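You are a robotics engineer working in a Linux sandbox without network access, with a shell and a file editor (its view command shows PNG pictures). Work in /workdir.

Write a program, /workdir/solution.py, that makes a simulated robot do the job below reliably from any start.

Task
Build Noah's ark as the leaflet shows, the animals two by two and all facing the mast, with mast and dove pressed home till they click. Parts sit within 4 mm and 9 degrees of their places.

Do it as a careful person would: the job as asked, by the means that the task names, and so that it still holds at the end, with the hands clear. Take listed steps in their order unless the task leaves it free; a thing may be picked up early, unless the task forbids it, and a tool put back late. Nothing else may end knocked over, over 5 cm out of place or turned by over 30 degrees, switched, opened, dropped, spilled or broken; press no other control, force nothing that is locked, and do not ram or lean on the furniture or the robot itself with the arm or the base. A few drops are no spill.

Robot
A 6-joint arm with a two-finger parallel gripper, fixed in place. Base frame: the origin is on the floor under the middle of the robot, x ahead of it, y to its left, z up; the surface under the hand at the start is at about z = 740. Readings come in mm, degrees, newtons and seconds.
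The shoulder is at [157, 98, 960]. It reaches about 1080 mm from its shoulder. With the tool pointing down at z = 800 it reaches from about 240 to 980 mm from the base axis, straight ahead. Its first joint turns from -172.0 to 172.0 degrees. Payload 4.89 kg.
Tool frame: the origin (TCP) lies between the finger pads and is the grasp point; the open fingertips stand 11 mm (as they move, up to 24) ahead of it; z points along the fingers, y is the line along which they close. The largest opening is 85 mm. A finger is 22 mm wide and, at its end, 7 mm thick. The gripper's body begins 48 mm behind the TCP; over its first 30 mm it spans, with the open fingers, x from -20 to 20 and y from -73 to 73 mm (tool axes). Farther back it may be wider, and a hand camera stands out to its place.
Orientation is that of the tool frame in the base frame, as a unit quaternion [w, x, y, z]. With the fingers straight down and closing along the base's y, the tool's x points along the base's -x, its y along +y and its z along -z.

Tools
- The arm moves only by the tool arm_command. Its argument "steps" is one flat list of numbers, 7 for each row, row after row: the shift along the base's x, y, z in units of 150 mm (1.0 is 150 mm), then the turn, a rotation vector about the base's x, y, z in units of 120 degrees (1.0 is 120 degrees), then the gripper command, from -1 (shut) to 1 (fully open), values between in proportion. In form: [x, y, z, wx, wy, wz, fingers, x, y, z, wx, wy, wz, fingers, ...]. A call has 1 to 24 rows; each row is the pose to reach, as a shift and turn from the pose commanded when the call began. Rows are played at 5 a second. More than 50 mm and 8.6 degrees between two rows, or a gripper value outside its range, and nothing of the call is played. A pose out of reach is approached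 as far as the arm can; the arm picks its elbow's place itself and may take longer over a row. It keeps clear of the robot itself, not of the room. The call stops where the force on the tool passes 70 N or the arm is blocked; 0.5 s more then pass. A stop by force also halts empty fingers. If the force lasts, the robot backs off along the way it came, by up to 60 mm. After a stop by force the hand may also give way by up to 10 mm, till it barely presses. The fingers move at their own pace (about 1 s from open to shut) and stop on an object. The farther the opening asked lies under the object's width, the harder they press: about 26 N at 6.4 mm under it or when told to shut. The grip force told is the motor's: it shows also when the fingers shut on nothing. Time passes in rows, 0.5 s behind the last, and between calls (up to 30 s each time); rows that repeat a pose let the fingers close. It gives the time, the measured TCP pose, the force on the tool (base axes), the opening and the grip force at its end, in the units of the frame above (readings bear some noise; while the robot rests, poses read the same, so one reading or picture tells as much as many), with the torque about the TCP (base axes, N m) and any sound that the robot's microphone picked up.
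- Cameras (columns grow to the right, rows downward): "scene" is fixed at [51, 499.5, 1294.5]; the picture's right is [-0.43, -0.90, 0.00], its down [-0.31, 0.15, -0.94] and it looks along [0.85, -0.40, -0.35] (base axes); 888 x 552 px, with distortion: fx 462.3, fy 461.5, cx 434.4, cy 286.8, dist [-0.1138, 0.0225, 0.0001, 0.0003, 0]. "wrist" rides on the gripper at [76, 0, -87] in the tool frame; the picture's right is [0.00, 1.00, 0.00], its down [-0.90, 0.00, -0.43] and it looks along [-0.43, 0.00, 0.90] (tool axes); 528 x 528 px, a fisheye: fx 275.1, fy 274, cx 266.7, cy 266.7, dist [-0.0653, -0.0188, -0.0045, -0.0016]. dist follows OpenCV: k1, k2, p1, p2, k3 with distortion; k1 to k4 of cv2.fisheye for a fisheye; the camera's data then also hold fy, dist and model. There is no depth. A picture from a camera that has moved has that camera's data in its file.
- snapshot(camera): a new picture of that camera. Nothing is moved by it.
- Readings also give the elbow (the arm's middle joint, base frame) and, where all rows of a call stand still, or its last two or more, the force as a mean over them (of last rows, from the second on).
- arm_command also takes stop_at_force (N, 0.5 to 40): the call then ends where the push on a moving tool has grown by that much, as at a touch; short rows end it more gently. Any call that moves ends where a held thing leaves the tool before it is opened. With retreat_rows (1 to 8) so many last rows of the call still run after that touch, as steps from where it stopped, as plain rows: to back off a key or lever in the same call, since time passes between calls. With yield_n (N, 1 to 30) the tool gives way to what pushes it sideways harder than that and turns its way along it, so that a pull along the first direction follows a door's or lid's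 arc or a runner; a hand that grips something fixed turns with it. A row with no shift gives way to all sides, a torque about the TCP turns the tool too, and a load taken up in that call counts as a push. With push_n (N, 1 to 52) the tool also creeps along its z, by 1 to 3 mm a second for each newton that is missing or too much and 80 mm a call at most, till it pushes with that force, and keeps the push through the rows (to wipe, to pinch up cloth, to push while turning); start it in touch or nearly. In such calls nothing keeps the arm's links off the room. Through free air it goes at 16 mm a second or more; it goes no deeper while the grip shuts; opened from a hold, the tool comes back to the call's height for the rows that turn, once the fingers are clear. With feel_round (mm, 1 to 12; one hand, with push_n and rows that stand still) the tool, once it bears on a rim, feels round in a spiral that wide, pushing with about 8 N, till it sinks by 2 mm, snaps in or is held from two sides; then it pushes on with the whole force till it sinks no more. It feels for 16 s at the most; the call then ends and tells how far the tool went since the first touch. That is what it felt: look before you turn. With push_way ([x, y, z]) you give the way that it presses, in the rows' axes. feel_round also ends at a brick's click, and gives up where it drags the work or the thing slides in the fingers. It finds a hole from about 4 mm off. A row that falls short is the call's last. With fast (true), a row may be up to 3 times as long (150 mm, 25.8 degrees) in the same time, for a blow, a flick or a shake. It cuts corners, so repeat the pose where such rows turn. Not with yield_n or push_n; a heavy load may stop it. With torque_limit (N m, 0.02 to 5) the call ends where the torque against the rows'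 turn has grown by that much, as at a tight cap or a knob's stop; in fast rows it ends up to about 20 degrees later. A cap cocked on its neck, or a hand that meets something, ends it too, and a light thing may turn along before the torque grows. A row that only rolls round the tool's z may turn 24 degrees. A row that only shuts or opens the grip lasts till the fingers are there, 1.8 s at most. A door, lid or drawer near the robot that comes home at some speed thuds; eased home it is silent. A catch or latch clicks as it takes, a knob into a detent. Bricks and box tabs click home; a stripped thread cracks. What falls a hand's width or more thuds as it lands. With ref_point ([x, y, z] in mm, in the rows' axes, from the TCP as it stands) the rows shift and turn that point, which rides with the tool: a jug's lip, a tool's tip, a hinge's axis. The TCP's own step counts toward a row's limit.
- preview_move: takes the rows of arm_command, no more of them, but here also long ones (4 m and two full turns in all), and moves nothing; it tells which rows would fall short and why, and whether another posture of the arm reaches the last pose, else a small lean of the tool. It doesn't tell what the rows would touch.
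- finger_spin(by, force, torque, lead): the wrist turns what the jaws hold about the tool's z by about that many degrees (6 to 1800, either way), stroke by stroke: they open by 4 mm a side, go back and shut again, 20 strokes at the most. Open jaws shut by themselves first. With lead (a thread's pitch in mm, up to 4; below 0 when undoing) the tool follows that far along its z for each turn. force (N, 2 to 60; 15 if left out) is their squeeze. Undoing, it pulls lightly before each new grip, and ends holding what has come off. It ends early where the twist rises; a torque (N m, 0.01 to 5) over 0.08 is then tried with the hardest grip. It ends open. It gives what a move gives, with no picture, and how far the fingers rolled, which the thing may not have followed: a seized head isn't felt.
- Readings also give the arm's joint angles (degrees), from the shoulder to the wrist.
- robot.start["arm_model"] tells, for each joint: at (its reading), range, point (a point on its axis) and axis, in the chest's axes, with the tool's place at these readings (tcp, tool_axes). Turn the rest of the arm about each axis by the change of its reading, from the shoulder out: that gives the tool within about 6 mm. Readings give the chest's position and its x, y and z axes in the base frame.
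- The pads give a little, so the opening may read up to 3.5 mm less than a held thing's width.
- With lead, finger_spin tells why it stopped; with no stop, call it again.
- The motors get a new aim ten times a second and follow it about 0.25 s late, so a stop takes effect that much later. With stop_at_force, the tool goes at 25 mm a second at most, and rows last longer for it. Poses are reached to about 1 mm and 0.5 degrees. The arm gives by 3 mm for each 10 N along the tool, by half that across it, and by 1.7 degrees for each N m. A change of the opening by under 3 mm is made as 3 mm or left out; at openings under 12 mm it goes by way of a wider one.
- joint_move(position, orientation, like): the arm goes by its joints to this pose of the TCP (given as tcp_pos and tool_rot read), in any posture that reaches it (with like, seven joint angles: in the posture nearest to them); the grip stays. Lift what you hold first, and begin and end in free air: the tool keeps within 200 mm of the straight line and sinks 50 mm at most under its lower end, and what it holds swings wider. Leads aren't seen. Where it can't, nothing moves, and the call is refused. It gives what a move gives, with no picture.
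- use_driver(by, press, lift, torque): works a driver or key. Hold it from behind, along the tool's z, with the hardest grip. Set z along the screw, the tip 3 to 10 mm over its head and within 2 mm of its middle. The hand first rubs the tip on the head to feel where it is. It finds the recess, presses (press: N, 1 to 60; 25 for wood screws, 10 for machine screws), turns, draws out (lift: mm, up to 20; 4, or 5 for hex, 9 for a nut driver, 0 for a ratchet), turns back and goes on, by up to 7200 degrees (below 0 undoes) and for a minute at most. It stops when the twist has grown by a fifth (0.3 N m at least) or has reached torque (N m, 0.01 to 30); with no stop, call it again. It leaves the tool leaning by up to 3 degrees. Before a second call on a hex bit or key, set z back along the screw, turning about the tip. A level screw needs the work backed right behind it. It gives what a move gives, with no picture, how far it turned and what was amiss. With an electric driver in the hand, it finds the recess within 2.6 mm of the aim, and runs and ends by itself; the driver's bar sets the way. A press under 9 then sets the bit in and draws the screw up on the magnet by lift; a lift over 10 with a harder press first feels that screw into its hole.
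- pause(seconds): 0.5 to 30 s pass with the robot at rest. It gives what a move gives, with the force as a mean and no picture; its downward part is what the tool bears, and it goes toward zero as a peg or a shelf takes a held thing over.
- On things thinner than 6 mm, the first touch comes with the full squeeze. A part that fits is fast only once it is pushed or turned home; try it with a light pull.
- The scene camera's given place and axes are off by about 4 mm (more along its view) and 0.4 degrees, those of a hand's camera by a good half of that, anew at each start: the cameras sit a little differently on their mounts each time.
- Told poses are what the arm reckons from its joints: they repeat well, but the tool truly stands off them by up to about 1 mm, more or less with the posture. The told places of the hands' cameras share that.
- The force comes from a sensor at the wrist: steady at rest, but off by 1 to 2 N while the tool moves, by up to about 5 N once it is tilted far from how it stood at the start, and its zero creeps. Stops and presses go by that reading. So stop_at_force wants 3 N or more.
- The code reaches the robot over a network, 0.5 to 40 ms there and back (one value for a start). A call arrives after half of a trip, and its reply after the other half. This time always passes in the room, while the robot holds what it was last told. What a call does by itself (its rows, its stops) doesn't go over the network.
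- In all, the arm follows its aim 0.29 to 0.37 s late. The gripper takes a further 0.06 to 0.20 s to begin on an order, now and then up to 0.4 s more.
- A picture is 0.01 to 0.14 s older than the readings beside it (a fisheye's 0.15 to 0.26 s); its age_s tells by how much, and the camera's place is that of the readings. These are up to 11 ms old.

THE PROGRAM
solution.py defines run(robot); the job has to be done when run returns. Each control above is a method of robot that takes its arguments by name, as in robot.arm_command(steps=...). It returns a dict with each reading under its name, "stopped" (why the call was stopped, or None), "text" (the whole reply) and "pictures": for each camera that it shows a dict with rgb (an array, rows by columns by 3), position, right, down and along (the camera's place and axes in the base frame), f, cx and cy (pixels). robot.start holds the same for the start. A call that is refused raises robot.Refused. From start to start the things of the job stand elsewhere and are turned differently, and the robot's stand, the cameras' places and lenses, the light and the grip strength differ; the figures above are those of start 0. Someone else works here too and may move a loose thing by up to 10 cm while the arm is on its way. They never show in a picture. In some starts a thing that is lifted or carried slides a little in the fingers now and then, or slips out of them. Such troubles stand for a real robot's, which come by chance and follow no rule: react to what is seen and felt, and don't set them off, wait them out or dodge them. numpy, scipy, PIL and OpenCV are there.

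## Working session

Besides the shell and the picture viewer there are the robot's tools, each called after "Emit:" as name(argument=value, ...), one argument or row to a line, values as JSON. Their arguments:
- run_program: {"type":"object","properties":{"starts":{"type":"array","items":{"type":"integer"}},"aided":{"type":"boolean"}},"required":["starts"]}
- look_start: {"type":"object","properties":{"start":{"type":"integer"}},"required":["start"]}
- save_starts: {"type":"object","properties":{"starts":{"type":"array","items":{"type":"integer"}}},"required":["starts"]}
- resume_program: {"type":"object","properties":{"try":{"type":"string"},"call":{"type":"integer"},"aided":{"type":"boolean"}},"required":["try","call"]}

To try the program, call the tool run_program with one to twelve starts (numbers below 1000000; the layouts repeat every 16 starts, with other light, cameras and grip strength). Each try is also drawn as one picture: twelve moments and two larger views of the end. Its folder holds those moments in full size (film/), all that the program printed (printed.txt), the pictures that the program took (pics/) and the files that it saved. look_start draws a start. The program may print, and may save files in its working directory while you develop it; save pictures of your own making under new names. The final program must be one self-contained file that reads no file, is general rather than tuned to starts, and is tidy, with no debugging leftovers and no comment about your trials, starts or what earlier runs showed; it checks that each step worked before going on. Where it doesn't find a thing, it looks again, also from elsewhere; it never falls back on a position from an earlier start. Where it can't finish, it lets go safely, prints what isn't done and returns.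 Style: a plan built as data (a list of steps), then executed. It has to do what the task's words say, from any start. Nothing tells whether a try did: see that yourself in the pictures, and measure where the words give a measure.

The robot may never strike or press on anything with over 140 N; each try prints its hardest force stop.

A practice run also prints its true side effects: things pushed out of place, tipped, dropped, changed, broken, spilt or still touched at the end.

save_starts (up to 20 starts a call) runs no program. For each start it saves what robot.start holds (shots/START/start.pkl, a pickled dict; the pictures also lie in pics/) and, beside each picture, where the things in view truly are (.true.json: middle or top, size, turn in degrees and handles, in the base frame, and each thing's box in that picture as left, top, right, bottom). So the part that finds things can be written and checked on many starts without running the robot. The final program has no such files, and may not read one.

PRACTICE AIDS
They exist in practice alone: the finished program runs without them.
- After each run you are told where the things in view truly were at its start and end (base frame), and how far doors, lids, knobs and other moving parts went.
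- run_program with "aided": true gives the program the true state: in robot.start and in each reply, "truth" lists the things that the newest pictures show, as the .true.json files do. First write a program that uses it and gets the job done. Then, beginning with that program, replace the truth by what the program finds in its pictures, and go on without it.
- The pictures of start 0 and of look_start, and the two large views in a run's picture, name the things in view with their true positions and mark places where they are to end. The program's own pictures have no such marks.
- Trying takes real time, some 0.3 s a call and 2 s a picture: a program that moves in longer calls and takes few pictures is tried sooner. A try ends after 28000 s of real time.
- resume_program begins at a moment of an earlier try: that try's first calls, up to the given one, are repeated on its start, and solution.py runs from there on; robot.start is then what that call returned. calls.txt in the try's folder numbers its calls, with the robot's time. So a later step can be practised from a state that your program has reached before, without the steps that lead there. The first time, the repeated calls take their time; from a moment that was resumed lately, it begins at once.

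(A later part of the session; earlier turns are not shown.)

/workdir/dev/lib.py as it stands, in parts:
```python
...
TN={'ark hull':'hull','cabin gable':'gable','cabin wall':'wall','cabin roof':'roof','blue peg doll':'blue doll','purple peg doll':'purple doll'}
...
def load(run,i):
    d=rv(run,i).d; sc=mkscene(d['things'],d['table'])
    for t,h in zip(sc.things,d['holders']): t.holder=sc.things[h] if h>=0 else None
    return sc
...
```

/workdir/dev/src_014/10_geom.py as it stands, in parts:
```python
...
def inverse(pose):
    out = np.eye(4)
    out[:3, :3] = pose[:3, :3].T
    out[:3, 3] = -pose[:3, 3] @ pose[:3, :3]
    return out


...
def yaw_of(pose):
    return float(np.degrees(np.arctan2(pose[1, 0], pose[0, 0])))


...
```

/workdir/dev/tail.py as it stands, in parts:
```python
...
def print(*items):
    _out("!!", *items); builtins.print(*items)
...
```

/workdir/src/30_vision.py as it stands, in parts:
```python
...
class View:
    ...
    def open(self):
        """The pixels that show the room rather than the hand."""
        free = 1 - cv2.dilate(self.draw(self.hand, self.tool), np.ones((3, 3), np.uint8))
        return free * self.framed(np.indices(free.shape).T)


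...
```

```bash
cd /workdir && cat src/20_parts.py src/50_plan.py; cat dev/chk.py
```

```text
# ---------------------------------------------------------------- the kit
# A part's origin is the middle of its foot; x is the way it faces and z is up. The hull's x points to the mast.

DECK_RIM = mirrored([(232, 0), (215.4, 39.7), (192.1, 62.1), (165, 72)])
DECK_OUTLINE = DECK_RIM + [(x, -y) for x, y in reversed(DECK_RIM) if y]
STOWED = {"rack": (("gable", -110), ("wall", -55), ("gable", 0), ("wall", 55), ("rainbow", 110)),
          "stand": (("mast", 0),)}
STOWED_AT = 5.0


def hull_shape():
    holes = ([rectangle(x, 0, 7.8, 77.5) for x in (-36, 36)]
             + [rectangle(x, y, 38.2, 16.3) for x in (-141, -88, 88, 141) for y in (-27, 27)]
             + [oval(-187, y, 11.5) for y in (-21, 21)] + [oval(187, 0, 6.7, count=12)]
             + [rectangle(x, 60, 23.2, 10) for x in (-45.5, 45.5)])
    keel = prism(np.array(DECK_OUTLINE) * [0.86, 0.7], 2, 0, 37)
    return Shape(prism(DECK_OUTLINE, 2, 37, DECK) + keel, [mark(h, 2, DECK) for h in holes], 5, edges_above=45)


def rack_shape():
    widths = {"gable": 80, "wall": 104, "rainbow": 116}
    slots = [mark(rectangle(0, y, widths[name], 10 if name == "rainbow" else 8), 2, 22) for name, y in STOWED["rack"]]
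    return Shape(prism(rectangle(0, 0, 135, 260), 2, 0, 22), slots, 6)


def stand_shape():
    return Shape(prism(rectangle(0, 0, 60, 60), 2, 0, 22), [mark(oval(0, 0, 7.2, count=12), 2, 22)], 4)


def board_shape():
    """The room that a leaflet's easel may take up behind the middle of its near edge."""
    return Shape(prism([(0, 0), (5, 2), (70, 170), (65, 270), (135, 270), (200, 0)], 0, -210, 210), spacing=9)


def animal(outlines, paint):
    return Shape(slab(merged(rectangle(0, 5, 36, 10), *outlines), 14), side_marks(paint, 14))


def lion_shape():
    return animal([oval(10.5, 36, 11.5), oval(-3.5, 26.5, 15, 8), stroke((-16.3, 30), (-19.5, 42), 2),
                   rectangle(6, 17, 6, 18), rectangle(-12.8, 17, 6, 18)], [oval(12, 35.3, 6.6, count=14)])


def elephant_shape():
    return animal([oval(10.5, 39, 9.2), oval(-5.2, 33, 15.8, 13.8), stroke((18, 38), (19.3, 19), 3),
                   rectangle(4.1, 17, 8.4, 20), rectangle(-12.6, 17, 8.8, 20)], [])


def sheep_shape():
    wool = [oval(x, 33.4, 5.3) for x in (5.2, -3, -11.4)]
    return animal([oval(15.7, 35.2, 5.8, 4.8), oval(-2.8, 26.8, 15.8, 9.8), *wool,
                   rectangle(5.9, 15, 5, 14), rectangle(-10.9, 15, 5, 14)], [oval(16, 35, 5.1, 4.2, 12)])


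def giraffe_shape():
    spots = [oval(x, z, 2.2, count=8) for x, z in
             ((10.8, 65), (9.6, 57), (8.2, 49), (4, 38), (-4, 42), (-3, 35), (-11, 39))]
    return animal([oval(-3, 38.2, 14.6, 8.2), stroke((7.4, 39.5), (11.9, 72.5), 3.8), oval(15.2, 74.5, 7.8, 4.6),
                   stroke((10.5, 78), (9.9, 82.7), 1.3), rectangle(6.9, 22, 5.3, 28),
                   rectangle(-12.4, 22, 5.5, 28)], spots)


def dove_shape():
    bird = merged(oval(0, 21, 11.8, 7), oval(10, 27, 4.6), np.array([(13.5, 29), (18.3, 26.4), (13.5, 25.2)]),
                  np.array([(-6.6, 24), (-9.2, 41.2), (-1.1, 40), (5.5, 25)]),
                  np.array([(-6, 24.3), (-15.9, 28.7), (-17.8, 23.2), (-8, 17.6)]))
    return Shape(slab(bird, 12) + lathe([(9.5, 0), (9.5, 16)]))


def doll_shape():
    head = [(9.5 * np.cos(a), 44.5 + 9.5 * np.sin(a)) for a in np.radians([-50, -25, 0, 22, 44, 64, 82])]
    return Shape(lathe([(10.25, 0), (10.25, 29.5), *head]))


def gable_shape():
    half = [(38, 0), (38, 43.5), (31.6, 48.6), (29.6, 44.5), (29.6, 29), (22.4, 29), (22.4, 49), (19.8, 58), (0, 73.8)]
    door = np.r_[oval(0, 33.5, 9)[:13], [(-9, 9.5), (9, 9.5)]]
    return Shape(slab(mirrored(half), 6), side_marks([door, oval(0, 55.7, 4.5, count=12)], 6))


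def wall_shape():
    half = [(50, 39), (50, 0), (41.6, 0), (39.6, 6), (39.6, 20), (32.4, 20), (32.4, 6), (30.4, 0)]
    return Shape(slab(mirrored(half), 6), side_marks([oval(x, 21.5, 4.5, count=12) for x in (-18, 0, 18)], 6))


def roof_shape():
    return Shape(prism(mirrored([(5, 53), (5, 35), (44, 4), (44, 0), (0, 33)]), 0, -54, 54))


def rainbow_shape():
    def arch(radius, foot):
        return np.r_[[(radius, foot)], oval(0, 68, radius, count=40)[:21], [(-radius, foot)]]

    stripe = np.r_[arch(49, 10), arch(45.5, 10)[::-1]]
    return Shape(slab(np.r_[arch(56, 0), arch(35, 0)[::-1]], 8), side_marks([stripe], 8))


def mast_shape():
    return Shape(lathe([(6, 0), (6, 82), (4, 82), (4, 123), (2.5, 126)]))


def ring_shape():
    return Shape(lathe([(7, 0), (15, 3.5), (15, 16)]), [mark(oval(0, 0, 4.8, count=14), 2, 16)], edges_above=3)


SHAPES = {"hull": hull_shape, "rack": rack_shape, "stand": stand_shape, "board": board_shape, "lion": lion_shape,
          "elephant": elephant_shape, "sheep": sheep_shape, "giraffe": giraffe_shape, "dove": dove_shape,
          "blue doll": doll_shape, "purple doll": doll_shape, "gable": gable_shape, "wall": wall_shape,
          "roof": roof_shape, "rainbow": rainbow_shape, "mast": mast_shape, "ring": ring_shape}
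DOLLS, FACELESS = ("blue doll", "purple doll"), ("mast", "ring")
ROUND = DOLLS + FACELESS
REVERSIBLE = ("gable", "wall", "roof", "rainbow")


@lru_cache(None)
def shape_of(name):
    return SHAPES[name]()


def unrolled(name, pose):
    """A pose with a round part that is lying down rolled until its y is level."""
    lying = name in ROUND and abs(pose[2, 2]) < 0.9
    return pose @ turn(z=np.degrees(np.arctan2(pose[2, 1], pose[2, 0]))) if lying else pose


@lru_cache(None)
def rests_of(name):
    """The ways in which a part can rest with its middle over the origin: upright, then the steadiest others."""
    shape = shape_of(name)
    centre, planes = shape.skin.mean(0), ConvexHull(shape.corners).equations
    heights = -(planes[:, :3] @ centre + planes[:, 3])
    downs = [np.array([0, 0, -1.0])]
    for height, down in sorted(zip(heights, planes[:, :3]), key=lambda pair: pair[0]):
        steady = (planes[:, :3] @ down * height <= heights + 1e-6).all()
        alike = [abs(down[2] - old[2]) if name in ROUND else np.linalg.norm(down - old) for old in downs]
        if steady and min(alike) > 0.35:
            downs.append(down)
    poses = []
    for down in downs[:7]:
        pose = np.eye(4)
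        pose[:3, :3] = Rotation.align_vectors([0, 0, -1], down)[0].as_matrix()
        pose = shift(*-apply(pose, shape.middle)[:2], -apply(pose, shape.corners)[:, 2].min()) @ pose
        poses.append(unrolled(name, pose))
    return poses


def rest_near(name, pose):
    return max(rests_of(name), key=lambda rest: rest[2, :3] @ unrolled(name, pose)[2, :3])


def fingertip(gap):
    """How far the fingertips stand ahead of the TCP at an opening."""
    return np.sqrt(57.5 ** 2 - (gap / 2 - 5.7) ** 2) - 33


@lru_cache(None)
def hand_boxes(gap):
    """Boxes round the gripper in the tool's axes, as lowest and highest corners; the pads come first."""
    y, tip = gap / 2, fingertip(gap)
    finger = [((-11, y, tip - 38), (11, y + 8, tip)),
              ((-9, y + 8, tip - 38), (9, y + 14, tip - 3)),
              ((-19.5, y + 0.5, tip - 75), (19.5, y + 16, tip - 37.5)),
              ((-14, y + 15, tip - 62), (14, y + 32, tip - 42)),
              ((-14, y + 15, tip - 80), (14, y / 2 + 52, tip - 56))]
    fingers = [box for (a, b, c), (d, e, f) in finger for box in (((a, b, c), (d, e, f)), ((a, -e, c), (d, -b, f)))]
    half = 65 + gap / 10
    return np.array(fingers + [((-20, -half, -100), (20, half, -52)), ((-52, -40, -280), (39, 40, -76)),
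                               ((40, -20, -125), (102, 20, -72))])


@lru_cache(None)
def hand_shape(gap):
    boxes = hand_boxes(gap)[:-1]
    return Shape([face for low, high in boxes
                  for face in prism(rectangle(*(low + high)[:2] / 2, *(high - low)[:2]), 2, low[2], high[2])], spacing=30)


# ---------------------------------------------------------------- grasps and ways

# For each part: its width in the fingers, how far down it the fingertips may go, and the places along it to grip.
GRIPS = {"lion": (14, 14, (0, -11, 11)), "elephant": (14, 16, (0, -11, 11)), "sheep": (14, 14, (0, -11, 11)),
         "giraffe": (14, 33, (2,)), "dove": (12, 18, (0,)), "gable": (6, 36, (0,)), "wall": (6, 20, (0, -32, 32)),
         "roof": (10, 36.5, (0, -20, 20, -40, 40)), "rainbow": (8, 100, (0,)), "blue doll": (20.5, 16, (0,)),
         "purple doll": (20.5, 16, (0,)), "mast": (12, 57, (0,)), "ring": (31, 3.5, (0,))}
# To turn a fallen part: points to pinch, each with the line along which the fingers close and the width there.
X, Y, Z = np.eye(3)
BASE_PINCHES = [((0, 0, 3), X, 36), ((11, 0, 5), Y, 14), ((-11, 0, 5), Y, 14)]
DOLL_PINCHES = [((0, 0, 22), Y, 20.5), ((0, 0, 44.5), Y, 19), ((0, 0, 6), Y, 20.5), ((0, 0, 27), Z, 54)]
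PINCHES = {"lion": [((0.2, 0, 38), (0.99, 0, -0.14), 43.5), ((8, 0, 23.7), Z, 47.5), ((0, 0, 28), Y, 14),
                    ((13, 0, 39), Y, 14), *BASE_PINCHES],
           "elephant": [((0.2, 0, 33), X, 42.5), ((2, 0, 24), Z, 48), ((-9, 0, 23.4), Z, 47), ((0, 0, 30), Y, 14),
                        ((12, 0, 40), Y, 14), ((-12, 0, 37), Y, 14), *BASE_PINCHES],
           "sheep": [((1.2, 0, 30.8), (0.96, 0, 0.28), 41.5), ((-2, 0, 19.4), Z, 38.7), ((0, 0, 26), Y, 14),
                     ((-11, 0, 31), Y, 14), *BASE_PINCHES],
           "giraffe": [((-2.6, 0, 37), X, 30), ((9.9, 0, 58), (0.99, 0, -0.135), 7.6), ((2, 0, 39), Y, 14),
                       ((10, 0, 58), Y, 14), ((14, 0, 74), Y, 14), ((-9, 0, 23.2), Z, 46.4), *BASE_PINCHES],
           "dove": [((0.2, 0, 25), X, 36), ((-5, 0, 20.6), Z, 41), ((0, 0, 26), Y, 12), ((0, 0, 3), X, 19),
                    ((0, 0, 8), Y, 19)],
           "gable": [((0, 0, 32), X, 76), ((0, 0, 10), X, 76), ((0, 0, 36.9), Z, 73.8)]
                    + [((x, 0, z), Y, 6) for x, z in ((0, 48), (0, 62), (0, 12), (-27, 18), (27, 18))],
           "wall": [((x, 0, 19.5), Z, 39) for x in (0, -22, 22, -45, 45)] + [((x, 0, 29), Y, 6) for x in (0, -38, 38)],
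           "roof": [((x, 0, 45), Y, 10) for x in (0, -40, 40)]
                   + [((x, 32 * side, 11.3), (0, 0.62 * side, 0.78), 4) for x in (0, -40, 40) for side in (-1, 1)],
           "rainbow": [((x, 0, z), line, width) for x in (-45.5, 45.5) for z in (58, 20) for line, width in ((X, 21), (Y, 8))]
                      + [((0, 0, 113.5), Z, 21), ((0, 0, 113.5), Y, 8)],
           "blue doll": DOLL_PINCHES, "purple doll": DOLL_PINCHES,
           "mast": [((0, 0, z), Y, 12) for z in (70, 45, 15)] + [((0, 0, 105), Y, 8)],
           "ring": [((0, 0, 10), turn(z=spin)[1, :3], 31) for spin in range(0, 180, 30)] + [((0, 0, 8), Z, 16)]}
LEANS = (0, 12, -12, 25, -25, 38, -38, 50, -50)
PICK_ROOM, RELEASE_ROOM = 12.0, 8.0


@dataclass(eq=False)
class Grasp:
    """Tool poses in a part's axes: once it is held, and before the shutting fingers have squared it up."""
    tool: np.ndarray
    approach: np.ndarray
    width: float
    opening: float
    cost: float
    exact: bool = True
    slanting: bool = False  # whether the hand comes along its fingers rather than from above


@dataclass
class Move:
    """A part taken with a grasp and put in a pose."""
    cost: float
    grasp: Grasp
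    pose: np.ndarray


def clearance(tool, boxes, points):
    """The least distance, up to 25, from points to boxes that ride with the tool."""
    local = np.float32(apply(inverse(tool), points))
    local = local[((local > boxes[:, 0].min(0) - 25) & (local < boxes[:, 1].max(0) + 25)).all(1)][:, None]
    outside = np.maximum(np.float32(boxes[:, 0]) - local, local - np.float32(boxes[:, 1])).clip(0)
    return float(np.sqrt((outside ** 2).sum(2).min(initial=25 ** 2)))


def lowest(tool, boxes):
    return tool[2, 3] + np.minimum(boxes[:, 0] * tool[2, :3], boxes[:, 1] * tool[2, :3]).sum(1).min()


@lru_cache(None)
def grasps_of(name):
    """The ways to hold an upright part; the best first."""
    width, floor, places = GRIPS[name]
    back, grasps = shift(z=10 - fingertip(width)), []
    for x, yaw, lean in product(places, range(0, 360, 15 if name in ROUND else 180), LEANS):
        pinch = x, 0, floor + 10 * np.cos(np.radians(lean)) + 11 * np.sin(np.radians(abs(lean)))
        tool, cost = hand_at(pinch, yaw, lean) @ back, abs(x - places[0]) / 8 + abs(lean) / 8
        if clearance(tool, hand_boxes(width)[-3:], shape_of(name).skin) > 1:
            grasps.append(Grasp(tool, tool, width, width + PICK_ROOM, cost))
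            for skew in (-25, 25) if name not in ROUND and abs(lean) > 30 else ():
                grasps.append(Grasp(tool, hand_at(pinch, yaw + skew, lean) @ back, width, width + 42, cost + 10, False))
    return sorted(grasps, key=lambda grasp: grasp.cost)


@lru_cache(None)
def turning_grasps(name, *ups):
    """The ways to hold a part that keep the fingers off the table whichever of some sides is up; the best first."""
    shape, grasps = shape_of(name), []
    floors = [np.array([[*up, -(shape.corners @ up).min()]] * 3) for up in ups]
    for (point, line, width), sign, roll in product(PINCHES[name], (1, -1), range(0, 360, 9)):
        pinch, boxes = shift(*point), hand_boxes(width)
        pinch[:3, :3] = Rotation.align_vectors(np.multiply(line, sign), Y)[0].as_matrix() @ turn(y=roll)[:3, :3]
        lean = np.degrees(np.arccos((-np.array(ups) @ pinch[:3, 2]).min().clip(-1, 1)))
        for bite, side in product((11, 8, 6, 4, 3, 2, 1.3), (0, 1, -1)) if lean < 60 else ():
            tool = pinch @ shift(side * (11 - bite), 0, bite - fingertip(width))
            if min(lowest(floor @ tool, boxes) for floor in floors) > 1.1:
                if clearance(tool, hand_boxes(width + 3), shape.skin) > 0.4:
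                    cost = lean / 8 + 9 / bite + np.linalg.norm(point - shape.middle) / 10
                    grasps.append(Grasp(tool, tool, width, min(width + PICK_ROOM, Arm.OPEN), cost, False))
                    grasps.append(Grasp(tool, tool, width, width + 6, cost + 6, False, lean > 8))
                    for skew in (-25, 25) if name not in ROUND and width < 15 and lean > 30 else ():
                        askew = shift(*point) @ turn(*skew * np.array(ups[0])) @ shift(*np.negative(point)) @ tool
                        grasps.append(Grasp(tool, askew, width, width + 42, cost + 10, False))
                    break
    return sorted(grasps, key=lambda grasp: grasp.cost)


@lru_cache(None)
def ways_up(name):
    """A part's rests in rows: upright, those from which one move stands it up, and those that take two."""
    rows, left = [rests_of(name)[:1]], rests_of(name)[1:]
    for _ in range(2):
        near = [any(turning_grasps(name, up_of(rest), up_of(other)) for other in rows[-1]) for rest in left]
        rows.append([rest for rest, is_near in zip(left, near) if is_near])
        left = [rest for rest, is_near in zip(left, near) if not is_near]
    return rows


def hover(name, pose, tool, slanting=False):
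    """The pose above a part from which the open fingers slide to a tool pose without meeting it."""
    top = apply(pose, shape_of(name).corners)[:, 2].max()
    way = -tool[:3, 2] if slanting else Z - tool[:3, 1] * tool[2, 1]
    return shift(*way / way[2] * max(top + 12 - lowest(tool, hand_boxes(12)[:2]), 40)) @ tool


class Planner:
    """Finds grasps for a part, and ways, that keep clear of everything else in the scene."""

    def __init__(self, scene, links, part=None, ignored=()):
        self.scene, self.links, self.part = scene, links, part
        self.others = [thing for thing in scene.things if thing not in (part, *ignored)]
        self.points = np.concatenate([apply(thing.pose, thing.shape.skin) for thing in self.others] + [[(0, 0, 0)]])
        self.known_access, self.known_spots, self.known_routes = {}, {}, {}

    def access(self, pose, relative, opening, slanting=False):
        """The cost of coming down to a tool pose given in the part's axes; infinite where it can't be."""
        key = pose.tobytes(), relative.tobytes(), opening, slanting
        if key not in self.known_access:
            self.known_access[key] = self._access(pose, pose @ relative, hand_boxes(opening), slanting)
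        return self.known_access[key]

    def _access(self, pose, tool, boxes, slanting):
        if self.links.joints(tool) is None or min(lowest(tool, boxes), lowest(tool, boxes[4:]) - 5) < TABLE_Z + 1:
            return np.inf
        above = hover(self.part.name, pose, tool, slanting)
        if self.links.joints(shift(z=25) @ above) is None:
            return np.inf
        points = self.points[self.points[:, 2] > lowest(tool, boxes) - 1.5]
        points = points[(abs(points[:, :2] - apply(tool, (0, 0, -90))[:2]) < 200).all(1)]
        least = 25
        for stage in np.linspace(tool, above, 4):
            least = min(least, clearance(stage, boxes, points))
            if least < 1.5:
                return np.inf
        return max(20 / least - 2, 0)

    def best(self, start, goals, grasps):
        """The cheapest move from a pose to one of the goals, or None."""
        choice = Move(np.inf, None, None)
        for grasp in grasps:
            if grasp.cost + 0.5 >= choice.cost:
                break
            first = grasp.cost + self.access(start, grasp.approach, grasp.opening, grasp.slanting)
            for goal in goals:
                if first + 0.5 < choice.cost:
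                    cost = first + self.access(goal, grasp.tool, grasp.width + RELEASE_ROOM)
                    choice = Move(cost, grasp, goal) if cost < choice.cost else choice
        return choice if choice.grasp else None

    def free_spots(self, rest):
        """Poses on the table with room for the part to rest, the handiest first."""
        if rest.tobytes() not in self.known_spots:
            self.known_spots[rest.tobytes()] = [spot for _, spot in sorted(self._spots(rest), key=itemgetter(0))]
        return self.known_spots[rest.tobytes()]

    def _spots(self, rest):
        scene = self.scene
        free = cv2.erode(scene.cells(scene.table.corners), np.ones((13, 13)))
        for thing in self.others:
            free &= 1 - scene.cells(apply(thing.pose, thing.shape.corners))
        gaps = np.uint8((cv2.distanceTransform(free, cv2.DIST_L2, 5) * scene.CELL).clip(0, 60))
        stretch = (abs(np.linalg.norm(scene.GRID - self.links.root[:2], axis=2) - 640) - 120).clip(0)
        for yaw in range(0, 360, 30):
            foot = scene.cells(apply(shift(*scene.GRID[20, 20]) @ turn(z=yaw) @ rest, self.part.shape.corners))
            room = cv2.erode(gaps, foot[:41, :41])
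            cost = np.where((room > 10) & (stretch < 260), stretch / 4 - room, np.inf)
            for _ in range(7):
                if cost.min() < np.inf:
                    row, column = np.unravel_index(cost.argmin(), cost.shape)
                    spot = shift(*scene.GRID[row, column], TABLE_Z) @ turn(z=yaw) @ rest
                    yield cost.min() + apart(spot, self.part.pose)[0] / 10, spot
                    cv2.circle(cost, (int(column), int(row)), 14, np.inf, -1)

    def grasps(self, start, end=None):
        """The grasps for a move to a pose on the table, or else to a place that calls for an exact hold."""
        name, upright = self.part.name, tilt_of(start) < 30
        if end is None:
            return [grasp for grasp in grasps_of(name) if grasp.exact and upright]
        may_twist = start is not self.part.pose or not self.part.holder
        plain = [grasp for grasp in grasps_of(name) if may_twist or grasp.exact]
        if upright and tilt_of(end) < 1 and self.graspable(start, plain):
            return plain
        turning = turning_grasps(name, up_of(start), up_of(end))
        return [grasp for grasp in turning if may_twist or grasp.approach is grasp.tool]

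    def graspable(self, pose, grasps):
        return any(self.access(pose, grasp.approach, grasp.opening, grasp.slanting) < np.inf for grasp in grasps)

    def way_out(self):
        """The shift that takes the part from where it lies without catching on anything; straight up if that does."""
        skin, others = apply(self.part.pose, self.part.shape.skin), cKDTree(self.points)
        for slope, heading in product((90, 45, 15), range(0, 360, 30)) if not self.part.holder else ():
            way = (turn(z=heading) @ turn(y=-slope))[:3, 0]
            if all(others.query(skin + way * length)[0].min() > 1.5 for length in range(8, 41, 8)):
                if others.query(skin + way * 40 + Z * 25)[0].min() > 1.5:
                    return shift(*way * 40)
        return shift(z=25)

    def routes(self, start, goals, count):
        """The first moves of ways to get from a pose to a goal in so many moves, each with the cost of all."""
        if count == 1:
            yield from filter(None, [self.best(start, goals, self.grasps(start))])
        for rest in chain(*ways_up(self.part.name)[:count - 1]):
            for spot in self.free_spots(rest):
                move, key = self.best(start, [spot], self.grasps(start, rest)), (spot.tobytes(), count)
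                if move and key not in self.known_routes:
                    self.known_routes[key] = next(self.routes(spot, goals, count - 1), None)
                if move and self.known_routes[key]:
                    yield Move(move.cost + self.known_routes[key].cost, move.grasp, spot)

    def next_move(self, goals):
        """The first of the fewest moves that bring the part to one of the goals, or None."""
        open_goal = any(self.best(goal, [goal], self.grasps(goal)) for goal in goals)
        for count in range(1, 6) if open_goal else ():
            moves = list(islice(self.routes(self.part.pose, goals, count), 8))
            if moves:
                return min(moves, key=attrgetter("cost"))
        return None

    def move_away(self, point):
        """A move that takes the part, lying as it does, away from a point, or None."""
        start = self.part.pose
        rest = rest_near(self.part.name, start)
        spots = [spot for spot in self.free_spots(rest) if np.linalg.norm(spot[:3, 3] - point) > 190]
        return self.best(start, spots, self.grasps(start, rest))

    def drag(self):
        """A move in which the shut fingers press on the part and draw it to where it can be grasped, or None."""
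        start, scene = self.part.pose, self.scene
        grasps = turning_grasps(self.part.name, up_of(start))
        if self.graspable(start, grasps):
            return None
        skin, others = apply(start, self.part.shape.skin), cKDTree(self.points)
        top = skin[skin[:, 2] > skin[:, 2].max() - 1.5]
        for length, heading in product((30, 55, 80), range(0, 360, 30)):
            way = turn(z=heading)[:3, 0]
            end = shift(*way * length) @ start
            gaps = [others.query(skin + way * so_far + 4 * Z)[0].min() for so_far in range(0, length + 1, 5)]
            level = scene.floor_at(self.part.middle) == scene.floor_at(self.part.middle + way * (length + 12))
            if level and min(gaps) >= min(gaps[0], 2) and self.graspable(end, grasps[:len(grasps) // 3]):
                for point, lean, yaw in product(top[np.argsort(-top @ way)][len(top) // 6::8], (0, 20, 40), range(0, 360, 30)):
                    tool = inverse(start) @ hand_at(point, yaw, lean) @ shift(-9 * (lean > 0), 0, -fingertip(0))
                    if max(self.access(pose, tool, 0) for pose in np.linspace(start, end, 4)) < np.inf:
                        return Move(0, Grasp(tool, tool, 0, 0, 0), end)
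        return None

    def across(self, start, goal, straight=True, step=45.0):
        """Rows that turn the joints evenly; with straight, the TCP keeps to a line. None if out of reach."""
        slack = 30 if self.links.joints(start, slack=3) is None else 4
        ends = [self.links.joints(start, slack), self.links.joints(goal, slack=3)]
        if ends[0] is None or ends[1] is None:
            return None
        count = int(max(apart(start, goal)[0] / step, apart(start, goal)[1] / 8)) + 1
        while True:
            rows = [start] + [self.links.frames(q)[2] for q in np.linspace(*ends, count + 1)[1:-1]] + [goal]
            if straight:
                rows = [shift(*(point - row[:3, 3])) @ row
                        for row, point in zip(rows, np.linspace(start[:3, 3], goal[:3, 3], count + 1))]
            if (np.array([apart(*pair) for pair in zip(rows, rows[1:])]) < (46, 8.1)).all():
                return rows[1:] if all(self.links.joints(row, slack) is not None for row in rows) else None
            count += 1 + count // 8

    def raised(self, pose, z):
        """A pose taken up to a height, with the fingers tipped outward if the arm needs that to reach."""
        top, (x, y) = shift(z=z - pose[2, 3]) @ pose, unit(pose[:2, 3] - self.links.root[:2])
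        for lean in range(0, 30, 4):
            top[:3, :3] = (turn(y * lean, -x * lean) @ pose)[:3, :3]
            if self.links.joints(top, slack=2) is not None:
                break
        return top

    def clear(self, rows, boxes, margins):
        points = self.points[self.points[:, 2] > min(lowest(row, boxes) for row in rows) - 25]
        return all(min(clearance(row, boxes, points), lowest(row, boxes) - TABLE_Z) > margin
                   for row, margin in zip(rows, margins))

    def way(self, start, goal, boxes):
        """The lowest clear way from one pose to another: the rows up, across and down."""
        high = max(start[2, 3], goal[2, 3])
        for margin, z, straight in product((16, 5), np.arange(high, max(high, TABLE_Z + 380) + 1, 15), (True, False)):
            first, last = self.raised(start, z), self.raised(goal, z)
            legs = [self.across(start, first, step=30), self.across(first, last, straight), self.across(last, goal, step=25)]
            if any(leg is None for leg in legs):
                continue
            rows = [first] + legs[1]
            rows += [shift(*(a[:3, 3] - b[:3, 3]) / 2) @ b for a, b in zip(rows, rows[1:])]
            margins = [min(margin, *(1 + 0.4 * sum(apart(row, end)) for end in (start, goal, first, last)))
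                       for row in rows]
            if self.clear(rows, boxes, margins):
                return legs
        raise Trouble("there is no clear way")


# true end errors from the last views' truth: python dev/chk.py 017
exec(open('/workdir/dev/lib.py').read())
for r in sorted(glob.glob(f'/workdir/runs/{sys.argv[1]}*')):
    run=r.split('/')[-1]; n=len(glob.glob(r+'/v*.pkl')); seen={}
    for k in range(n-4,n):
        d=rv(run,k).d
        for t in (d['truth'] or [])+(d.get('truth2') or []): seen[(t['name'],tuple(np.round(np.array(t['centre'])/4)))]=t
    H=[t for t in seen.values() if t['name']=='ark hull']
    if not H: print(run,'no truth'); continue
    hull=truepose(H[0])[1]; own=load(run,n-1).things[0].pose; hull[:3,:3]=turn(z=yaw_of(own))[:3,:3]; out=[]; names=set()
    for t in seen.values():
        nm=TN.get(t['name'],t['name'].split()[-1])
        if nm not in GRIPS: continue
        names.add(nm); c=apply(inverse(hull),t['centre'])
        st=min((s for s in PLAN if s.part==nm),key=lambda s:np.linalg.norm(c-s.at-shape_of(nm).middle)); e=np.linalg.norm(c-st.at-shape_of(nm).middle)
        ev=180 if nm in REVERSIBLE else 360; a=0 if nm in FACELESS else abs((t['yaw']-yaw_of(hull)-st.yaw+ev/2)%ev-ev/2)
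        out.append((max(e/4,np.hypot(a,t['tilt'])/9),f"{nm} {e:.1f}mm {a:.0f}/{t['tilt']}deg"))
    print(run,len(out),'unseen:',sorted(set(GRIPS)-names),'worst:',*[o[1]+';' for o in sorted(out,reverse=True)[:2]])
```

```bash
cd /workdir && ls runs | tr '\n' ' ' | cut -c1-1500; cat > dev/t30.py <<'E'
exec(open('/workdir/dev/lib.py').read())
wrap=lambda a:(a+180)%360-180
rows=[]
for r in sorted(glob.glob('/workdir/runs/01*')):
    run=r.split('/')[-1]; n=len(glob.glob(r+'/v*.pkl'))
    prev=None
    for k in range(n):
        d=pickle.load(open(f'{r}/v{k:03d}.pkl','rb'))
        if d['held'] and 'doll' in d['held'][0] and prev and not prev['held']:
            nm=d['held'][0]
            def tr(d):
                t=[t for t in (d.get('truth2') or [])+(d['truth'] or []) if TN.get(t['name'])==nm]
                return t[0] if t else None
            a,b=tr(prev),tr(d)
            if a and b and a['tilt']<3:
                p0=[p for n_,p in prev['things'] if n_==nm][0]; p1=d['tool']@d['held'][1]
                g=inverse(d['held'][1]); lean=np.degrees(np.arccos(-g[2,2]))
                e0,e1=wrap(a['yaw']-yaw_of(p0)),wrap(b['yaw']-yaw_of(p1))
                rows.append((round(np.degrees(np.arctan2(g[1,1],g[0,1])))%180,round(lean),round(e0),round(e1),round(e1-e0),run,k,nm[:4],d['gap']))
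        prev=d
for r in sorted(rows): print(*r)
E
timeout 500 python dev/t30.py
```

```text
002_start0 003_start0 004_start0 005_start1 005_start13 005_start15 005_start4 005_start6 005_start9 006_start0 007_start0 008_start1 008_start2 008_start3 009_start10 009_start11 009_start12 009_start13 009_start14 009_start15 009_start4 009_start5 009_start6 009_start7 009_start8 009_start9 010_start6 011_start6 012_start16 012_start17 012_start18 012_start19 013_start17 013_start18 013_start19 013_start20 013_start21 013_start22 014_start17 015_start23 015_start24 015_start25 015_start26 015_start27 015_start28 015_start29 015_start30 015_start31 015_start32 015_start33 015_start34 016_start35 016_start36 016_start37 016_start38 016_start39 016_start40 017_start41 017_start42 017_start43 017_start44 017_start45 017_start46 018_start47 018_start48 018_start49 018_start50 
45 0 0 0 0 015_start32 63 blue 20.9
45 0 1 1 0 018_start48 96 blue 20.7
45 0 2 2 -1 015_start27 67 blue 20.9
45 0 2 2 0 012_start16 143 blue 20.8
45 0 2 2 0 017_start43 106 blue 20.8
45 12 -3 -2 1 015_start30 69 blue 20.7
45 12 -2 -2 1 016_start36 164 blue 20.8
45 12 -2 13 15 018_start47 99 blue 20.8
45 12 -1 -2 0 018_start49 125 blue 20.9
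45 12 -1 -1 0 013_start17 120 blue 20.8
45 12 -1 -1 0 015_start25 70 blue 20.9
45 12 -1 -1 0 015_start33 72 blue 20.8
45 12 -1 -1 0 017_start45 147 blue 20.8
45 12 -1 0 0 017_start46 110 blue 20.7
45 12 -1 0 1 015_start24 77 blue 20.7
45 12 -1 0 1 015_start31 68 blue 20.8
45 12 -1 0 1 016_start37 105 blue 20.9
45 12 0 0 0 013_start19 101 blue 20.8
45 12 0 0 0 017_start41 134 blue 20.8
45 12 0 1 1 018_start50 97 blue 20.9
45 12 1 1 0 013_start22 92 blue 20.8
45 12 1 1 0 015_start29 181 blue 20.9
45 12 1 1 0 017_start42 96 blue 20.7
45 12 1 2 1 012_start18 134 blue 20.9
45 12 1 2 1 015_start34 64 blue 20.7
45 12 2 4 1 013_start18 112 blue 20.9
45 12 3 3 0 016_start35 106 blue 20.8
45 12 3 3 0 016_start40 154 blue 20.8
45 12 3 4 1 013_start21 92 blue 20.7
45 12 4 3 0 015_start26 65 blue 20.8
45 12 4 4 0 015_start23 104 blue 20.5
45 12 4 4 0 016_start38 102 blue 20.4
60 0 2 1 -1 012_start19 167 blue 20.8
75 0 -1 -1 0 012_start16 131 purp 20.8
75 0 -1 -1 0 015_start32 59 purp 20.9
75 0 0 0 0 018_start48 92 purp 20.7
90 0 -65 -64 0 013_start22 45 blue 20.8
90 0 -4 -4 0 015_start24 71 blue 20.7
90 0 -2 -3 -1 013_start21 76 purp 20.4
90 0 -2 -2 0 017_start45 106 purp 20.4
90 0 -1 -1 0 013_start19 86 purp 20.4
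90 0 -1 -1 0 015_start34 59 purp 20.4
90 0 -1 -1 0 016_start37 90 purp 20.3
90 0 -1 -1 0 016_start38 96 purp 20.4
90 0 -1 -1 0 017_start45 121 purp 20.4
90 0 -1 0 1 012_start18 129 purp 20.4
90 0 -1 0 1 013_start20 138 purp 20.4
90 0 -1 0 1 017_start44 122 purp 20.5
90 0 0 -1 -1 015_start30 61 purp 20.4
90 0 0 0 0 015_start23 79 purp 20.5
90 0 0 0 0 015_start25 63 purp 20.5
90 0 0 0 0 017_start42 90 purp 20.4
90 0 0 0 0 017_start43 101 purp 20.5
90 0 0 0 0 018_start50 88 purp 20.5
90 0 0 1 1 012_start17 170 blue 20.3
90 0 1 1 0 015_start28 61 purp 20.4
90 0 1 1 0 017_start41 120 purp 20.5
90 0 1 1 0 018_start47 90 purp 20.3
90 0 1 2 0 015_start24 63 purp 20.3
90 0 1 2 0 015_start33 66 purp 20.4
90 0 2 0 -3 016_start36 159 purp 20.4
90 0 2 1 0 015_start28 68 blue 20.4
90 0 2 1 0 017_start44 129 blue 20.5
90 0 2 2 0 013_start22 87 purp 20.3
90 0 2 2 0 015_start27 62 purp 20.5
90 0 2 2 0 016_start40 133 purp 20.4
90 0 2 3 0 018_start49 114 purp 20.4
90 0 2 3 1 013_start17 114 purp 20.3
90 0 3 1 -2 015_start26 59 purp 20.5
90 0 3 3 0 015_start31 63 purp 20.8
90 0 3 3 0 017_start46 102 purp 20.7
90 0 37 37 0 015_start29 174 purp 20.9
90 0 54 54 0 012_start19 144 blue 20.4
90 0 75 75 0 012_start19 151 blue 20.4
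90 0 131 130 -1 013_start22 41 purp 20.3
90 0 150 150 0 013_start19 94 blue 20.8
105 0 2 2 0 015_start29 177 purp 20.9
105 0 3 2 0 013_start18 107 purp 20.9
105 12 54 54 0 012_start19 142 blue 20.8
150 0 -1 -1 0 013_start20 155 blue 20.8
```

```bash
cd /workdir && grep -h "hull \[" runs/01[5678]*/log.txt | grep -v refit | sed 's/.*hull \[/[/' | cut -c1-14 | tr '\n' ' '; echo; grep -c "flat hull" runs/01[567]*/log.txt | tr '\n' ' '; cat src/10_geom.py
```

```text
[0.87, 0.99] [ [0.86, 0.98] [ [0.85, 0.97] [ [0.86, 0.98] [ [0.86, 0.98] [ [0.84, 0.95] [ [0.86, 0.98] [ [0.87, 0.98] [ [0.86, 0.97] [ [0.86, 0.98] [ [0.86, 0.98] [ [0.87, 0.98] [ [0.87, 0.99] [ [0.87, 0.98] [ [0.87, 0.98] [ [0.86, 0.98] [ [0.86, 0.97] [ [0.87, 0.98] [ [0.86, 0.98] [ [0.86, 0.97] [ [0.86, 0.97] [ [0.86, 0.98] [ [0.86, 0.98] [ [0.87, 0.99] [ [0.86, 0.97] [ [-53.46, 28.32 [4.94, 56.98,  [52.46, 15.82, [0.87, 0.99] [ [19.54, 62.31, [62.36, -71.26 [23.55, 74.6,  [52.1, -82.77, [62.58, 2.68,  [0.86, 0.98] [ [53.37, -55.97 [73.97, 0.94,  [38.4, -50.05, [-5.15, 54.05, [59.52, -21.02 [9.5, 98.85, 0 [46.21, 51.1,  [0.87, 0.99] [ [-29.34, 42.61 
runs/015_start23/log.txt:1 runs/015_start24/log.txt:1 runs/015_start25/log.txt:1 runs/015_start26/log.txt:1 runs/015_start27/log.txt:1 runs/015_start28/log.txt:1 runs/015_start29/log.txt:19 runs/015_start30/log.txt:1 runs/015_start31/log.txt:1 runs/015_start32/log.txt:1 runs/015_start33/log.txt:1 runs/015_start34/log.txt:1 runs/016_start35/log.txt:1 runs/016_start36/log.txt:2 runs/016_start37/log.txt:1 runs/016_start38/log.txt:1 runs/016_start39/log.txt:1 runs/016_start40/log.txt:1 runs/017_start41/log.txt:1 runs/017_start42/log.txt:1 runs/017_start43/log.txt:1 runs/017_start44/log.txt:1 runs/017_start45/log.txt:1 runs/017_start46/log.txt:1 # ----------------------------------------------------------------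 poses and cameras

def shift(x=0.0, y=0.0, z=0.0):
    pose = np.eye(4)
    pose[:3, 3] = x, y, z
    return pose


def turn(x=0.0, y=0.0, z=0.0):
    """The pose turned by a rotation vector."""
    pose = np.eye(4)
    pose[:3, :3] = cv2.Rodrigues(np.radians([x, y, z]))[0]
    return pose


def nudge(six):
    return shift(*six[:3]) @ turn(*six[3:])


def inverse(pose):
    out = np.eye(4)
    out[:3, :3] = pose[:3, :3].T
    out[:3, 3] = -pose[:3, 3] @ pose[:3, :3]
    return out


def apply(pose, points):
    return np.asarray(points, float) @ pose[:3, :3].T + pose[:3, 3]


def unit(vectors):
    return vectors / (np.linalg.norm(vectors, axis=-1, keepdims=True) + 1e-12)


def yaw_of(pose):
    return float(np.degrees(np.arctan2(pose[1, 0], pose[0, 0])))


def tilt_of(pose):
    return float(np.degrees(np.arccos(np.clip(pose[2, 2], -1, 1))))


def up_of(pose):
    """Which way is up in a pose's own axes."""
    return tuple(pose[2, :3].round(3))


def turn_between(a, b):
    return Rotation.from_matrix(b[:3, :3] @ a[:3, :3].T).as_rotvec(degrees=True)


def apart(a, b):
    """Distance and angle between two poses."""
    return float(np.linalg.norm(a[:3, 3] - b[:3, 3])), float(np.linalg.norm(turn_between(a, b)))


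def distinct(poses, count):
    """The first few of some poses that are clearly turned against each other."""
    kept = []
    for pose in poses:
        if len(kept) < count and all(apart(pose, other)[1] > 40 for other in kept):
            kept.append(pose)
    return kept


class Lens:
    """Projection between a camera's own axes and its pixels."""

    def __init__(self, picture):
        self.focal = np.array([picture["f"], picture.get("fy", picture["f"])], float)
        self.centre = np.array([picture["cx"], picture["cy"]], float)
        self.dist = np.array(picture.get("dist", np.zeros(5)), float)
        self.fisheye = picture.get("model") == "fisheye"

    def project(self, points):
        flat, depth, k = points[..., :2], points[..., 2], self.dist
        radius = np.linalg.norm(flat, axis=-1) + 1e-9
        angle = np.arctan2(radius, depth)
        if self.fisheye:
            s = angle ** 2
            reach = angle * (1 + s * (k[0] + s * (k[1] + s * (k[2] + s * k[3]))))
        else:
            s = np.tan(angle) ** 2
            reach = np.tan(angle) * (1 + s * (k[0] + s * (k[1] + s * k[4])))
        reach = np.where(angle > 1.2, 3.0, reach)
        return flat * (reach / radius)[..., None] * self.focal + self.centre


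# ---------------------------------------------------------------- shapes

def oval(x, y, half_width, half_height=None, count=24):
    angles = np.arange(count) * 2 * np.pi / count
    return np.c_[x + half_width * np.cos(angles), y + (half_height or half_width) * np.sin(angles)]


def stroke(start, end, radius):
    return cv2.convexHull(np.float32(np.r_[oval(*start, radius), oval(*end, radius)]))[:, 0]


def rectangle(x, y, width, height):
    return np.array([[-1, -1], [1, -1], [1, 1], [-1, 1]]) * [width / 2, height / 2] + [x, y]


def mirrored(half):
    return list(half) + [(-x, z) for x, z in reversed(half) if x]


def merged(*outlines):
    """The outline round overlapping outlines; a hole in it is joined to it by a slit."""
    scale, origin = 16, np.array([30, 5])
    image = np.zeros((100 * scale, 60 * scale), np.uint8)
    for outline in outlines:
        cv2.fillPoly(image, [np.int32(((outline + origin) * scale).round())], 1)
    contours = sorted(cv2.findContours(image, cv2.RETR_LIST, cv2.CHAIN_APPROX_NONE)[0], key=cv2.contourArea)
    *holes, outer = (cv2.approxPolyDP(c, 0.2 * scale, True)[:, 0] / scale - origin for c in contours)
    for hole in holes[-1:]:
        gaps = np.linalg.norm(outer[:, None] - hole, axis=2)
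        i, j = np.unravel_index(gaps.argmin(), gaps.shape)
        outer = np.r_[outer[:i + 1], hole[j:], hole[:j + 1], outer[i:]]
    return outer


def lifted(outline, axis, level):
    return np.insert(np.array(outline, float), axis, level, axis=1)


def area_vector(face):
    return np.cross(face, np.roll(face, -1, 0)).sum(0) / 2


def prism(outline, axis, low, high):
    """The faces of an outline drawn out along an axis, each wound counter-clockwise from outside."""
    bottom, top = lifted(outline, axis, low), lifted(outline, axis, high)
    if area_vector(top)[axis] < 0:
        bottom, top = bottom[::-1], top[::-1]
    sides = [np.array([bottom[i - 1], bottom[i], top[i], top[i - 1]]) for i in range(len(top))]
    return [top, bottom[::-1]] + sides


def slab(outline, thickness):
    return prism(outline, 1, -thickness / 2, thickness / 2)


def lathe(profile, count=20):
    """The faces of a (radius, height) profile, listed from below, turned about an upright axis."""
    rings = [lifted(oval(0, 0, radius, count=count), 2, z) for radius, z in profile]
    sides = [np.array([a[i - 1], a[i], b[i], b[i - 1]]) for a, b in zip(rings, rings[1:]) for i in range(count)]
    return [rings[-1], rings[0][::-1]] + sides


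def mark(outline, axis, level, facing=1):
    """An outline painted on, or cut into, a face."""
    loop = lifted(outline, axis, level)
    return loop if area_vector(loop)[axis] * facing > 0 else loop[::-1]


def side_marks(outlines, thickness):
    return [mark(outline, 1, side * thickness / 2, side) for outline in outlines for side in (-1, 1)]


def triangulate(face):
    normal, left, triangles = area_vector(face), list(face), []
    while len(left) > 3:
        for i in range(len(left)):
            ear = np.array([left[i - 2], left[i - 1], left[i]])
            inward = np.cross(normal, np.roll(ear, -1, 0) - ear)
            inside = (((np.array(left)[:, None] - ear) * inward).sum(2) > 1e-6).all(1)
            if area_vector(ear) @ normal > 0 and not inside.any():
                break
        triangles.append(ear)
        del left[i - 1]
    return triangles + [np.array(left)]


def subdivided(loop, longest=20.0):
    return np.concatenate([np.linspace(a, b, int(np.linalg.norm(b - a) / longest) + 1, endpoint=False)
                           for a, b in zip(loop, np.roll(loop, -1, 0))])


class Shape:
    """A solid as triangles, with the edges that a picture may show and points that cover its skin."""

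    def __init__(self, faces, marks=(), spacing=3.0, edges_above=-np.inf):
        self.faces, self.marks = faces, list(marks)
        self.triangles = np.array([t for face in faces for t in triangulate(face)])
        corners = np.concatenate(faces)
        self.low, self.high = corners.min(0), corners.max(0)
        self.middle = (self.low + self.high) / 2
        self.radius = float(np.linalg.norm(corners - self.middle, axis=1).max())
        self.corners = np.unique(corners.round(3), axis=0)
        self.skin = self._cover(spacing)
        self._find_edges(spacing * 0.6, edges_above)
        rims = [subdivided(face) for face in faces]
        self.rims, self.rim_starts = np.concatenate(rims), np.cumsum([0] + [len(rim) for rim in rims])
        self.normals = np.array([area_vector(face) for face in faces])

    def _cover(self, spacing):
        points = []
        for a, b, c in self.triangles:
            steps = int(max(map(np.linalg.norm, (b - a, c - a, c - b))) / spacing * 1.5) + 1
            u, v = np.nonzero(np.add.outer(np.arange(steps + 1), np.arange(steps + 1)) <= steps)
            points.append(a + (np.outer(u, b - a) + np.outer(v, c - a)) / steps)
        points = np.concatenate([self.corners] + points)
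        return points[np.unique((points / spacing).round(), axis=0, return_index=True)[1]]

    def _find_edges(self, spacing, lowest):
        edges = {}
        for face in self.faces + self.marks:
            normal = unit(area_vector(face))
            for a, b in zip(face, np.roll(face, -1, 0)):
                edges.setdefault(frozenset((tuple(a.round(3)), tuple(b.round(3)))), [a, b]).append(normal)
        rows = []
        for a, b, *normals in edges.values():
            if len(normals) > 2 or min(a[2], b[2]) < lowest:
                continue
            count = int(np.linalg.norm(b - a) / spacing + 0.6)
            for i in range(count):
                rows.append([a + (b - a) * (i + 0.5) / count, unit(b - a), normals[0], normals[-1],
                             np.full(3, len(normals))])
        self.edge_at, self.edge_way, self.edge_left, self.edge_right, uses = np.array(rows).transpose(1, 0, 2)
        self.edge_marked = uses[:, 0] == 1
        self.edge_sharp = (self.edge_left * self.edge_right).sum(1) < 0.65

    def edges_from(self, eye):
        """Edge points that face an eye: places, directions with the solid on their left, and which are outline."""
        sight = unit(eye - self.edge_at)
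        left, right = (sight * self.edge_left).sum(1), (sight * self.edge_right).sum(1)
        outline = left * right < 0
        keep = outline | ((np.minimum(left, right) > 0.25) & (self.edge_sharp | self.edge_marked))
        way = self.edge_way * np.where(left > 0, 1, -1)[:, None]
        return self.edge_at[keep], way[keep], outline[keep]

    def hides(self, eye, points, slack=0.6):
        """Which points lie behind the solid as seen from an eye, all in the shape's own axes."""
        lengths = np.linalg.norm(points - eye, axis=1)
        rays = (points - eye) / lengths[:, None]
        hidden = np.linalg.norm(np.cross(rays, self.middle - eye), axis=1) < self.radius
        if hidden.any():
            a, b, c = (self.triangles - eye).transpose(1, 0, 2)
            sides = np.array([np.cross(a, b), np.cross(b, c), np.cross(c, a)])
            volume = (sides[0] * c).sum(1)
            parts = rays[hidden] @ sides[:, volume < 0].transpose(0, 2, 1)
            nearer = volume[volume < 0] > parts.sum(0) * (lengths[hidden, None] - slack)
            hidden[hidden] = ((parts < 0).all(0) & nearer).any(1)
        return hidden
```

```bash
cd /workdir && grep -H "has been moved\|not where it was" runs/00[5-9]*/printed.txt runs/01[0-7]*/printed.txt runs/01[67]*/log.txt 2>/dev/null | sed 's/runs\///; s/\/printed.txt//; s/\/log.txt//; s/#[0-9]* //g' | cut -c1-80 | sort | uniq -c | head -50
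```

```text
      1 009_start10:ring: it has been moved
      1 009_start12:rainbow: it has been moved
      1 015_start23:ring: it is not where it was seen
      1 015_start32:ring: it is not where it was seen
      1 016_start36:!! gable: it is not where it was seen
      5 016_start36:!! rainbow: it is not where it was seen
      1 016_start40:!! lion: it is not where it was seen
      1 017_start41:!! sheep: it has been moved
      1 017_start46:!! purple doll: it is not where it was seen
```

```bash
cd /workdir && grep -n -B6 -A3 "rainbow: it has been moved" runs/009_start12/printed.txt | cut -c1-170;  grep -n -B4 -A3 "ring: it has been moved" runs/009_start10/printed.txt | cut -c1-170; grep -n -B3 -A3 "ring: it is not where" runs/015_start23/log.txt runs/015_start32/log.txt | cut -c1-190; grep -H "LOST" runs/01[2-5]*/log.txt runs/009*/printed.txt 2>/dev/null | sed 's/runs\///; s/\/printed.txt//; s/\/log.txt//; s/#[0-9]* //g' | cut -c1-70 | head -60
```

```text
1-sheep: it is not in the fingers
2-sheep: there is no way to grasp it
3:rainbow: it has been moved
4-rainbow: it does not sit right
5-Not in place: sheep
1:ring: it has been moved
2-ring: there is no way to grasp it
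3-Not in place: ring, dove
runs/015_start23/log.txt-256-   placed mast [0.36, -0.1, -0.0] 0.15
runs/015_start23/log.txt-257-ring t 1008.2 grasp [-0.0, 0.0, 27.16] 31 0.0 [810.71, 157.88, 858.22] [0.0, 0.0, 1.0] True
runs/015_start23/log.txt-258-#109 LOST ring [920.31, 58.75, 748.01]
runs/015_start23/log.txt:259:!! ring: it is not where it was seen
runs/015_start23/log.txt-260-#110 #111 #112   found ring [963.81, 148.24, 748.0] -0.95 [-0.0, 0.0, 1.0] 1.02
runs/015_start23/log.txt-261-ring t 1031.1 grasp [-2.84, 0.0, 28.93] 31 1.5 [810.71, 157.88, 858.22] [0.0, 0.0, 1.0] True
runs/015_start23/log.txt-262-#113    refit ring [0.82, -0.03, 0.0] [0.0, -0.0, -0.0] 1.0
--
runs/015_start32/log.txt-191-   placed mast [0.7, -0.03, 0.0] 0.26
runs/015_start32/log.txt-192-ring t 645.9 grasp [-0.0, 0.0, 27.16] 31 0.0 [755.85, -96.57, 858.15] [0.0, 0.0, 1.0] True
runs/015_start32/log.txt-193-#68 LOST ring [848.31, -273.66, 748.04]
runs/015_start32/log.txt:194:!! ring: it is not where it was seen
runs/015_start32/log.txt-195-#69 #70 #71   found ring [863.44, -191.67, 747.99] 4.28 [0.0, 0.0, 1.0] 1.02
runs/015_start32/log.txt-196-ring t 669.3 grasp [-0.0, 0.0, 27.16] 31 0.0 [755.85, -96.57, 858.15] [0.0, 0.0, 1.0] True
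runs/015_start32/log.txt-197-#72    refit ring [0.1, -0.18, 0.0] [0.0, -0.0, 0.0] 1.0
012_start16:LOST gable [710.19, 162.72, 841.07]
012_start16:LOST lion [646.63, 302.02, 763.79]
012_start16:LOST wall [725.56, 90.2, 883.09]
012_start16:LOST wall [756.25, 482.38, 764.56]
012_start16:LOST elephant [586.73, -192.0, 764.11]
012_start16:LOST giraffe [715.92, 17.64, 885.9]
012_start16:LOST giraffe [645.0, -115.0, 781.97]
012_start16:LOST elephant [664.78, 19.33, 900.87]
012_start16:LOST sheep [584.23, -83.86, 759.99]
012_start16:LOST elephant [550.01, 55.69, 782.52]
012_start16:LOST lion [645.76, 120.03, 901.05]
012_start16:LOST lion [639.77, -109.71, 810.03]
012_start16:LOST blue doll [710.4, 252.14, 870.96]
012_start16:LOST mast [738.19, -132.7, 840.93]
012_start16:LOST dove [521.78, -139.97, 929.84]
012_start16:LOST rainbow [811.44, 92.47, 841.13]
012_start17:LOST gable [701.47, 219.25, 841.14]
012_start17:LOST gable [740.59, 154.0, 900.92]
012_start17:LOST elephant [497.13, 279.64, 764.14]
012_start17:LOST sheep [562.21, 150.53, 760.0]
012_start17:LOST elephant [463.37, 285.1, 764.76]
012_start17:LOST wall [651.54, 337.35, 887.8]
012_start17:LOST giraffe [785.06, 123.3, 902.54]
012_start17:LOST lion [680.84, 77.66, 763.79]
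012_start17:LOST giraffe [740.0, 15.0, 747.0]
012_start17:LOST lion [857.29, 74.41, 840.77]
012_start17:LOST sheep [513.97, 245.44, 747.0]
012_start17:LOST sheep [522.42, 251.25, 747.03]
012_start17:LOST purple doll [707.2, 173.01, 886.13]
012_start17:LOST blue doll [612.18, 293.07, 856.16]
012_start18:LOST roof [654.18, 338.36, 882.11]
012_start18:LOST roof [651.73, 336.26, 841.86]
012_start18:LOST roof [651.48, 336.28, 841.91]
012_start18:LOST roof [651.67, 336.33, 842.12]
012_start18:LOST roof [651.56, 336.27, 841.82]
012_start18:LOST roof [651.62, 336.36, 841.9]
012_start18:LOST roof [651.59, 336.33, 842.08]
012_start18:LOST roof [651.56, 336.16, 841.68]
012_start18:LOST roof [651.56, 336.38, 841.98]
012_start18:LOST roof [651.58, 336.3, 842.07]
012_start18:LOST roof [651.53, 336.15, 841.51]
012_start18:LOST roof [651.45, 336.27, 841.94]
012_start18:LOST elephant [609.21, 417.46, 841.04]
012_start18:LOST elephant [578.8, 342.33, 886.11]
012_start18:LOST purple doll [538.9, 457.03, 886.13]
012_start19:LOST gable [575.98, 333.48, 841.17]
012_start19:LOST elephant [648.4, 37.03, 764.11]
012_start19:LOST roof [655.36, 326.99, 912.12]
012_start19:LOST elephant [649.16, 37.09, 764.09]
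012_start19:LOST elephant [649.05, 36.81, 764.09]
012_start19:LOST giraffe [635.0, 150.0, 781.97]
012_start19:LOST elephant [648.23, 37.16, 764.12]
012_start19:LOST elephant [617.76, 299.86, 930.77]
012_start19:LOST lion [722.94, 213.69, 841.27]
012_start19:LOST purple doll [538.83, 441.84, 886.3]
012_start19:LOST blue doll [496.23, 443.98, 871.07]
012_start19:LOST ring [733.38, 182.4, 957.15]
012_start19:LOST dove [773.36, 199.4, 956.93]
012_start19:LOST rainbow [688.27, 375.39, 841.01]
012_start19:LOST gable [669.99, 308.33, 812.9]
```

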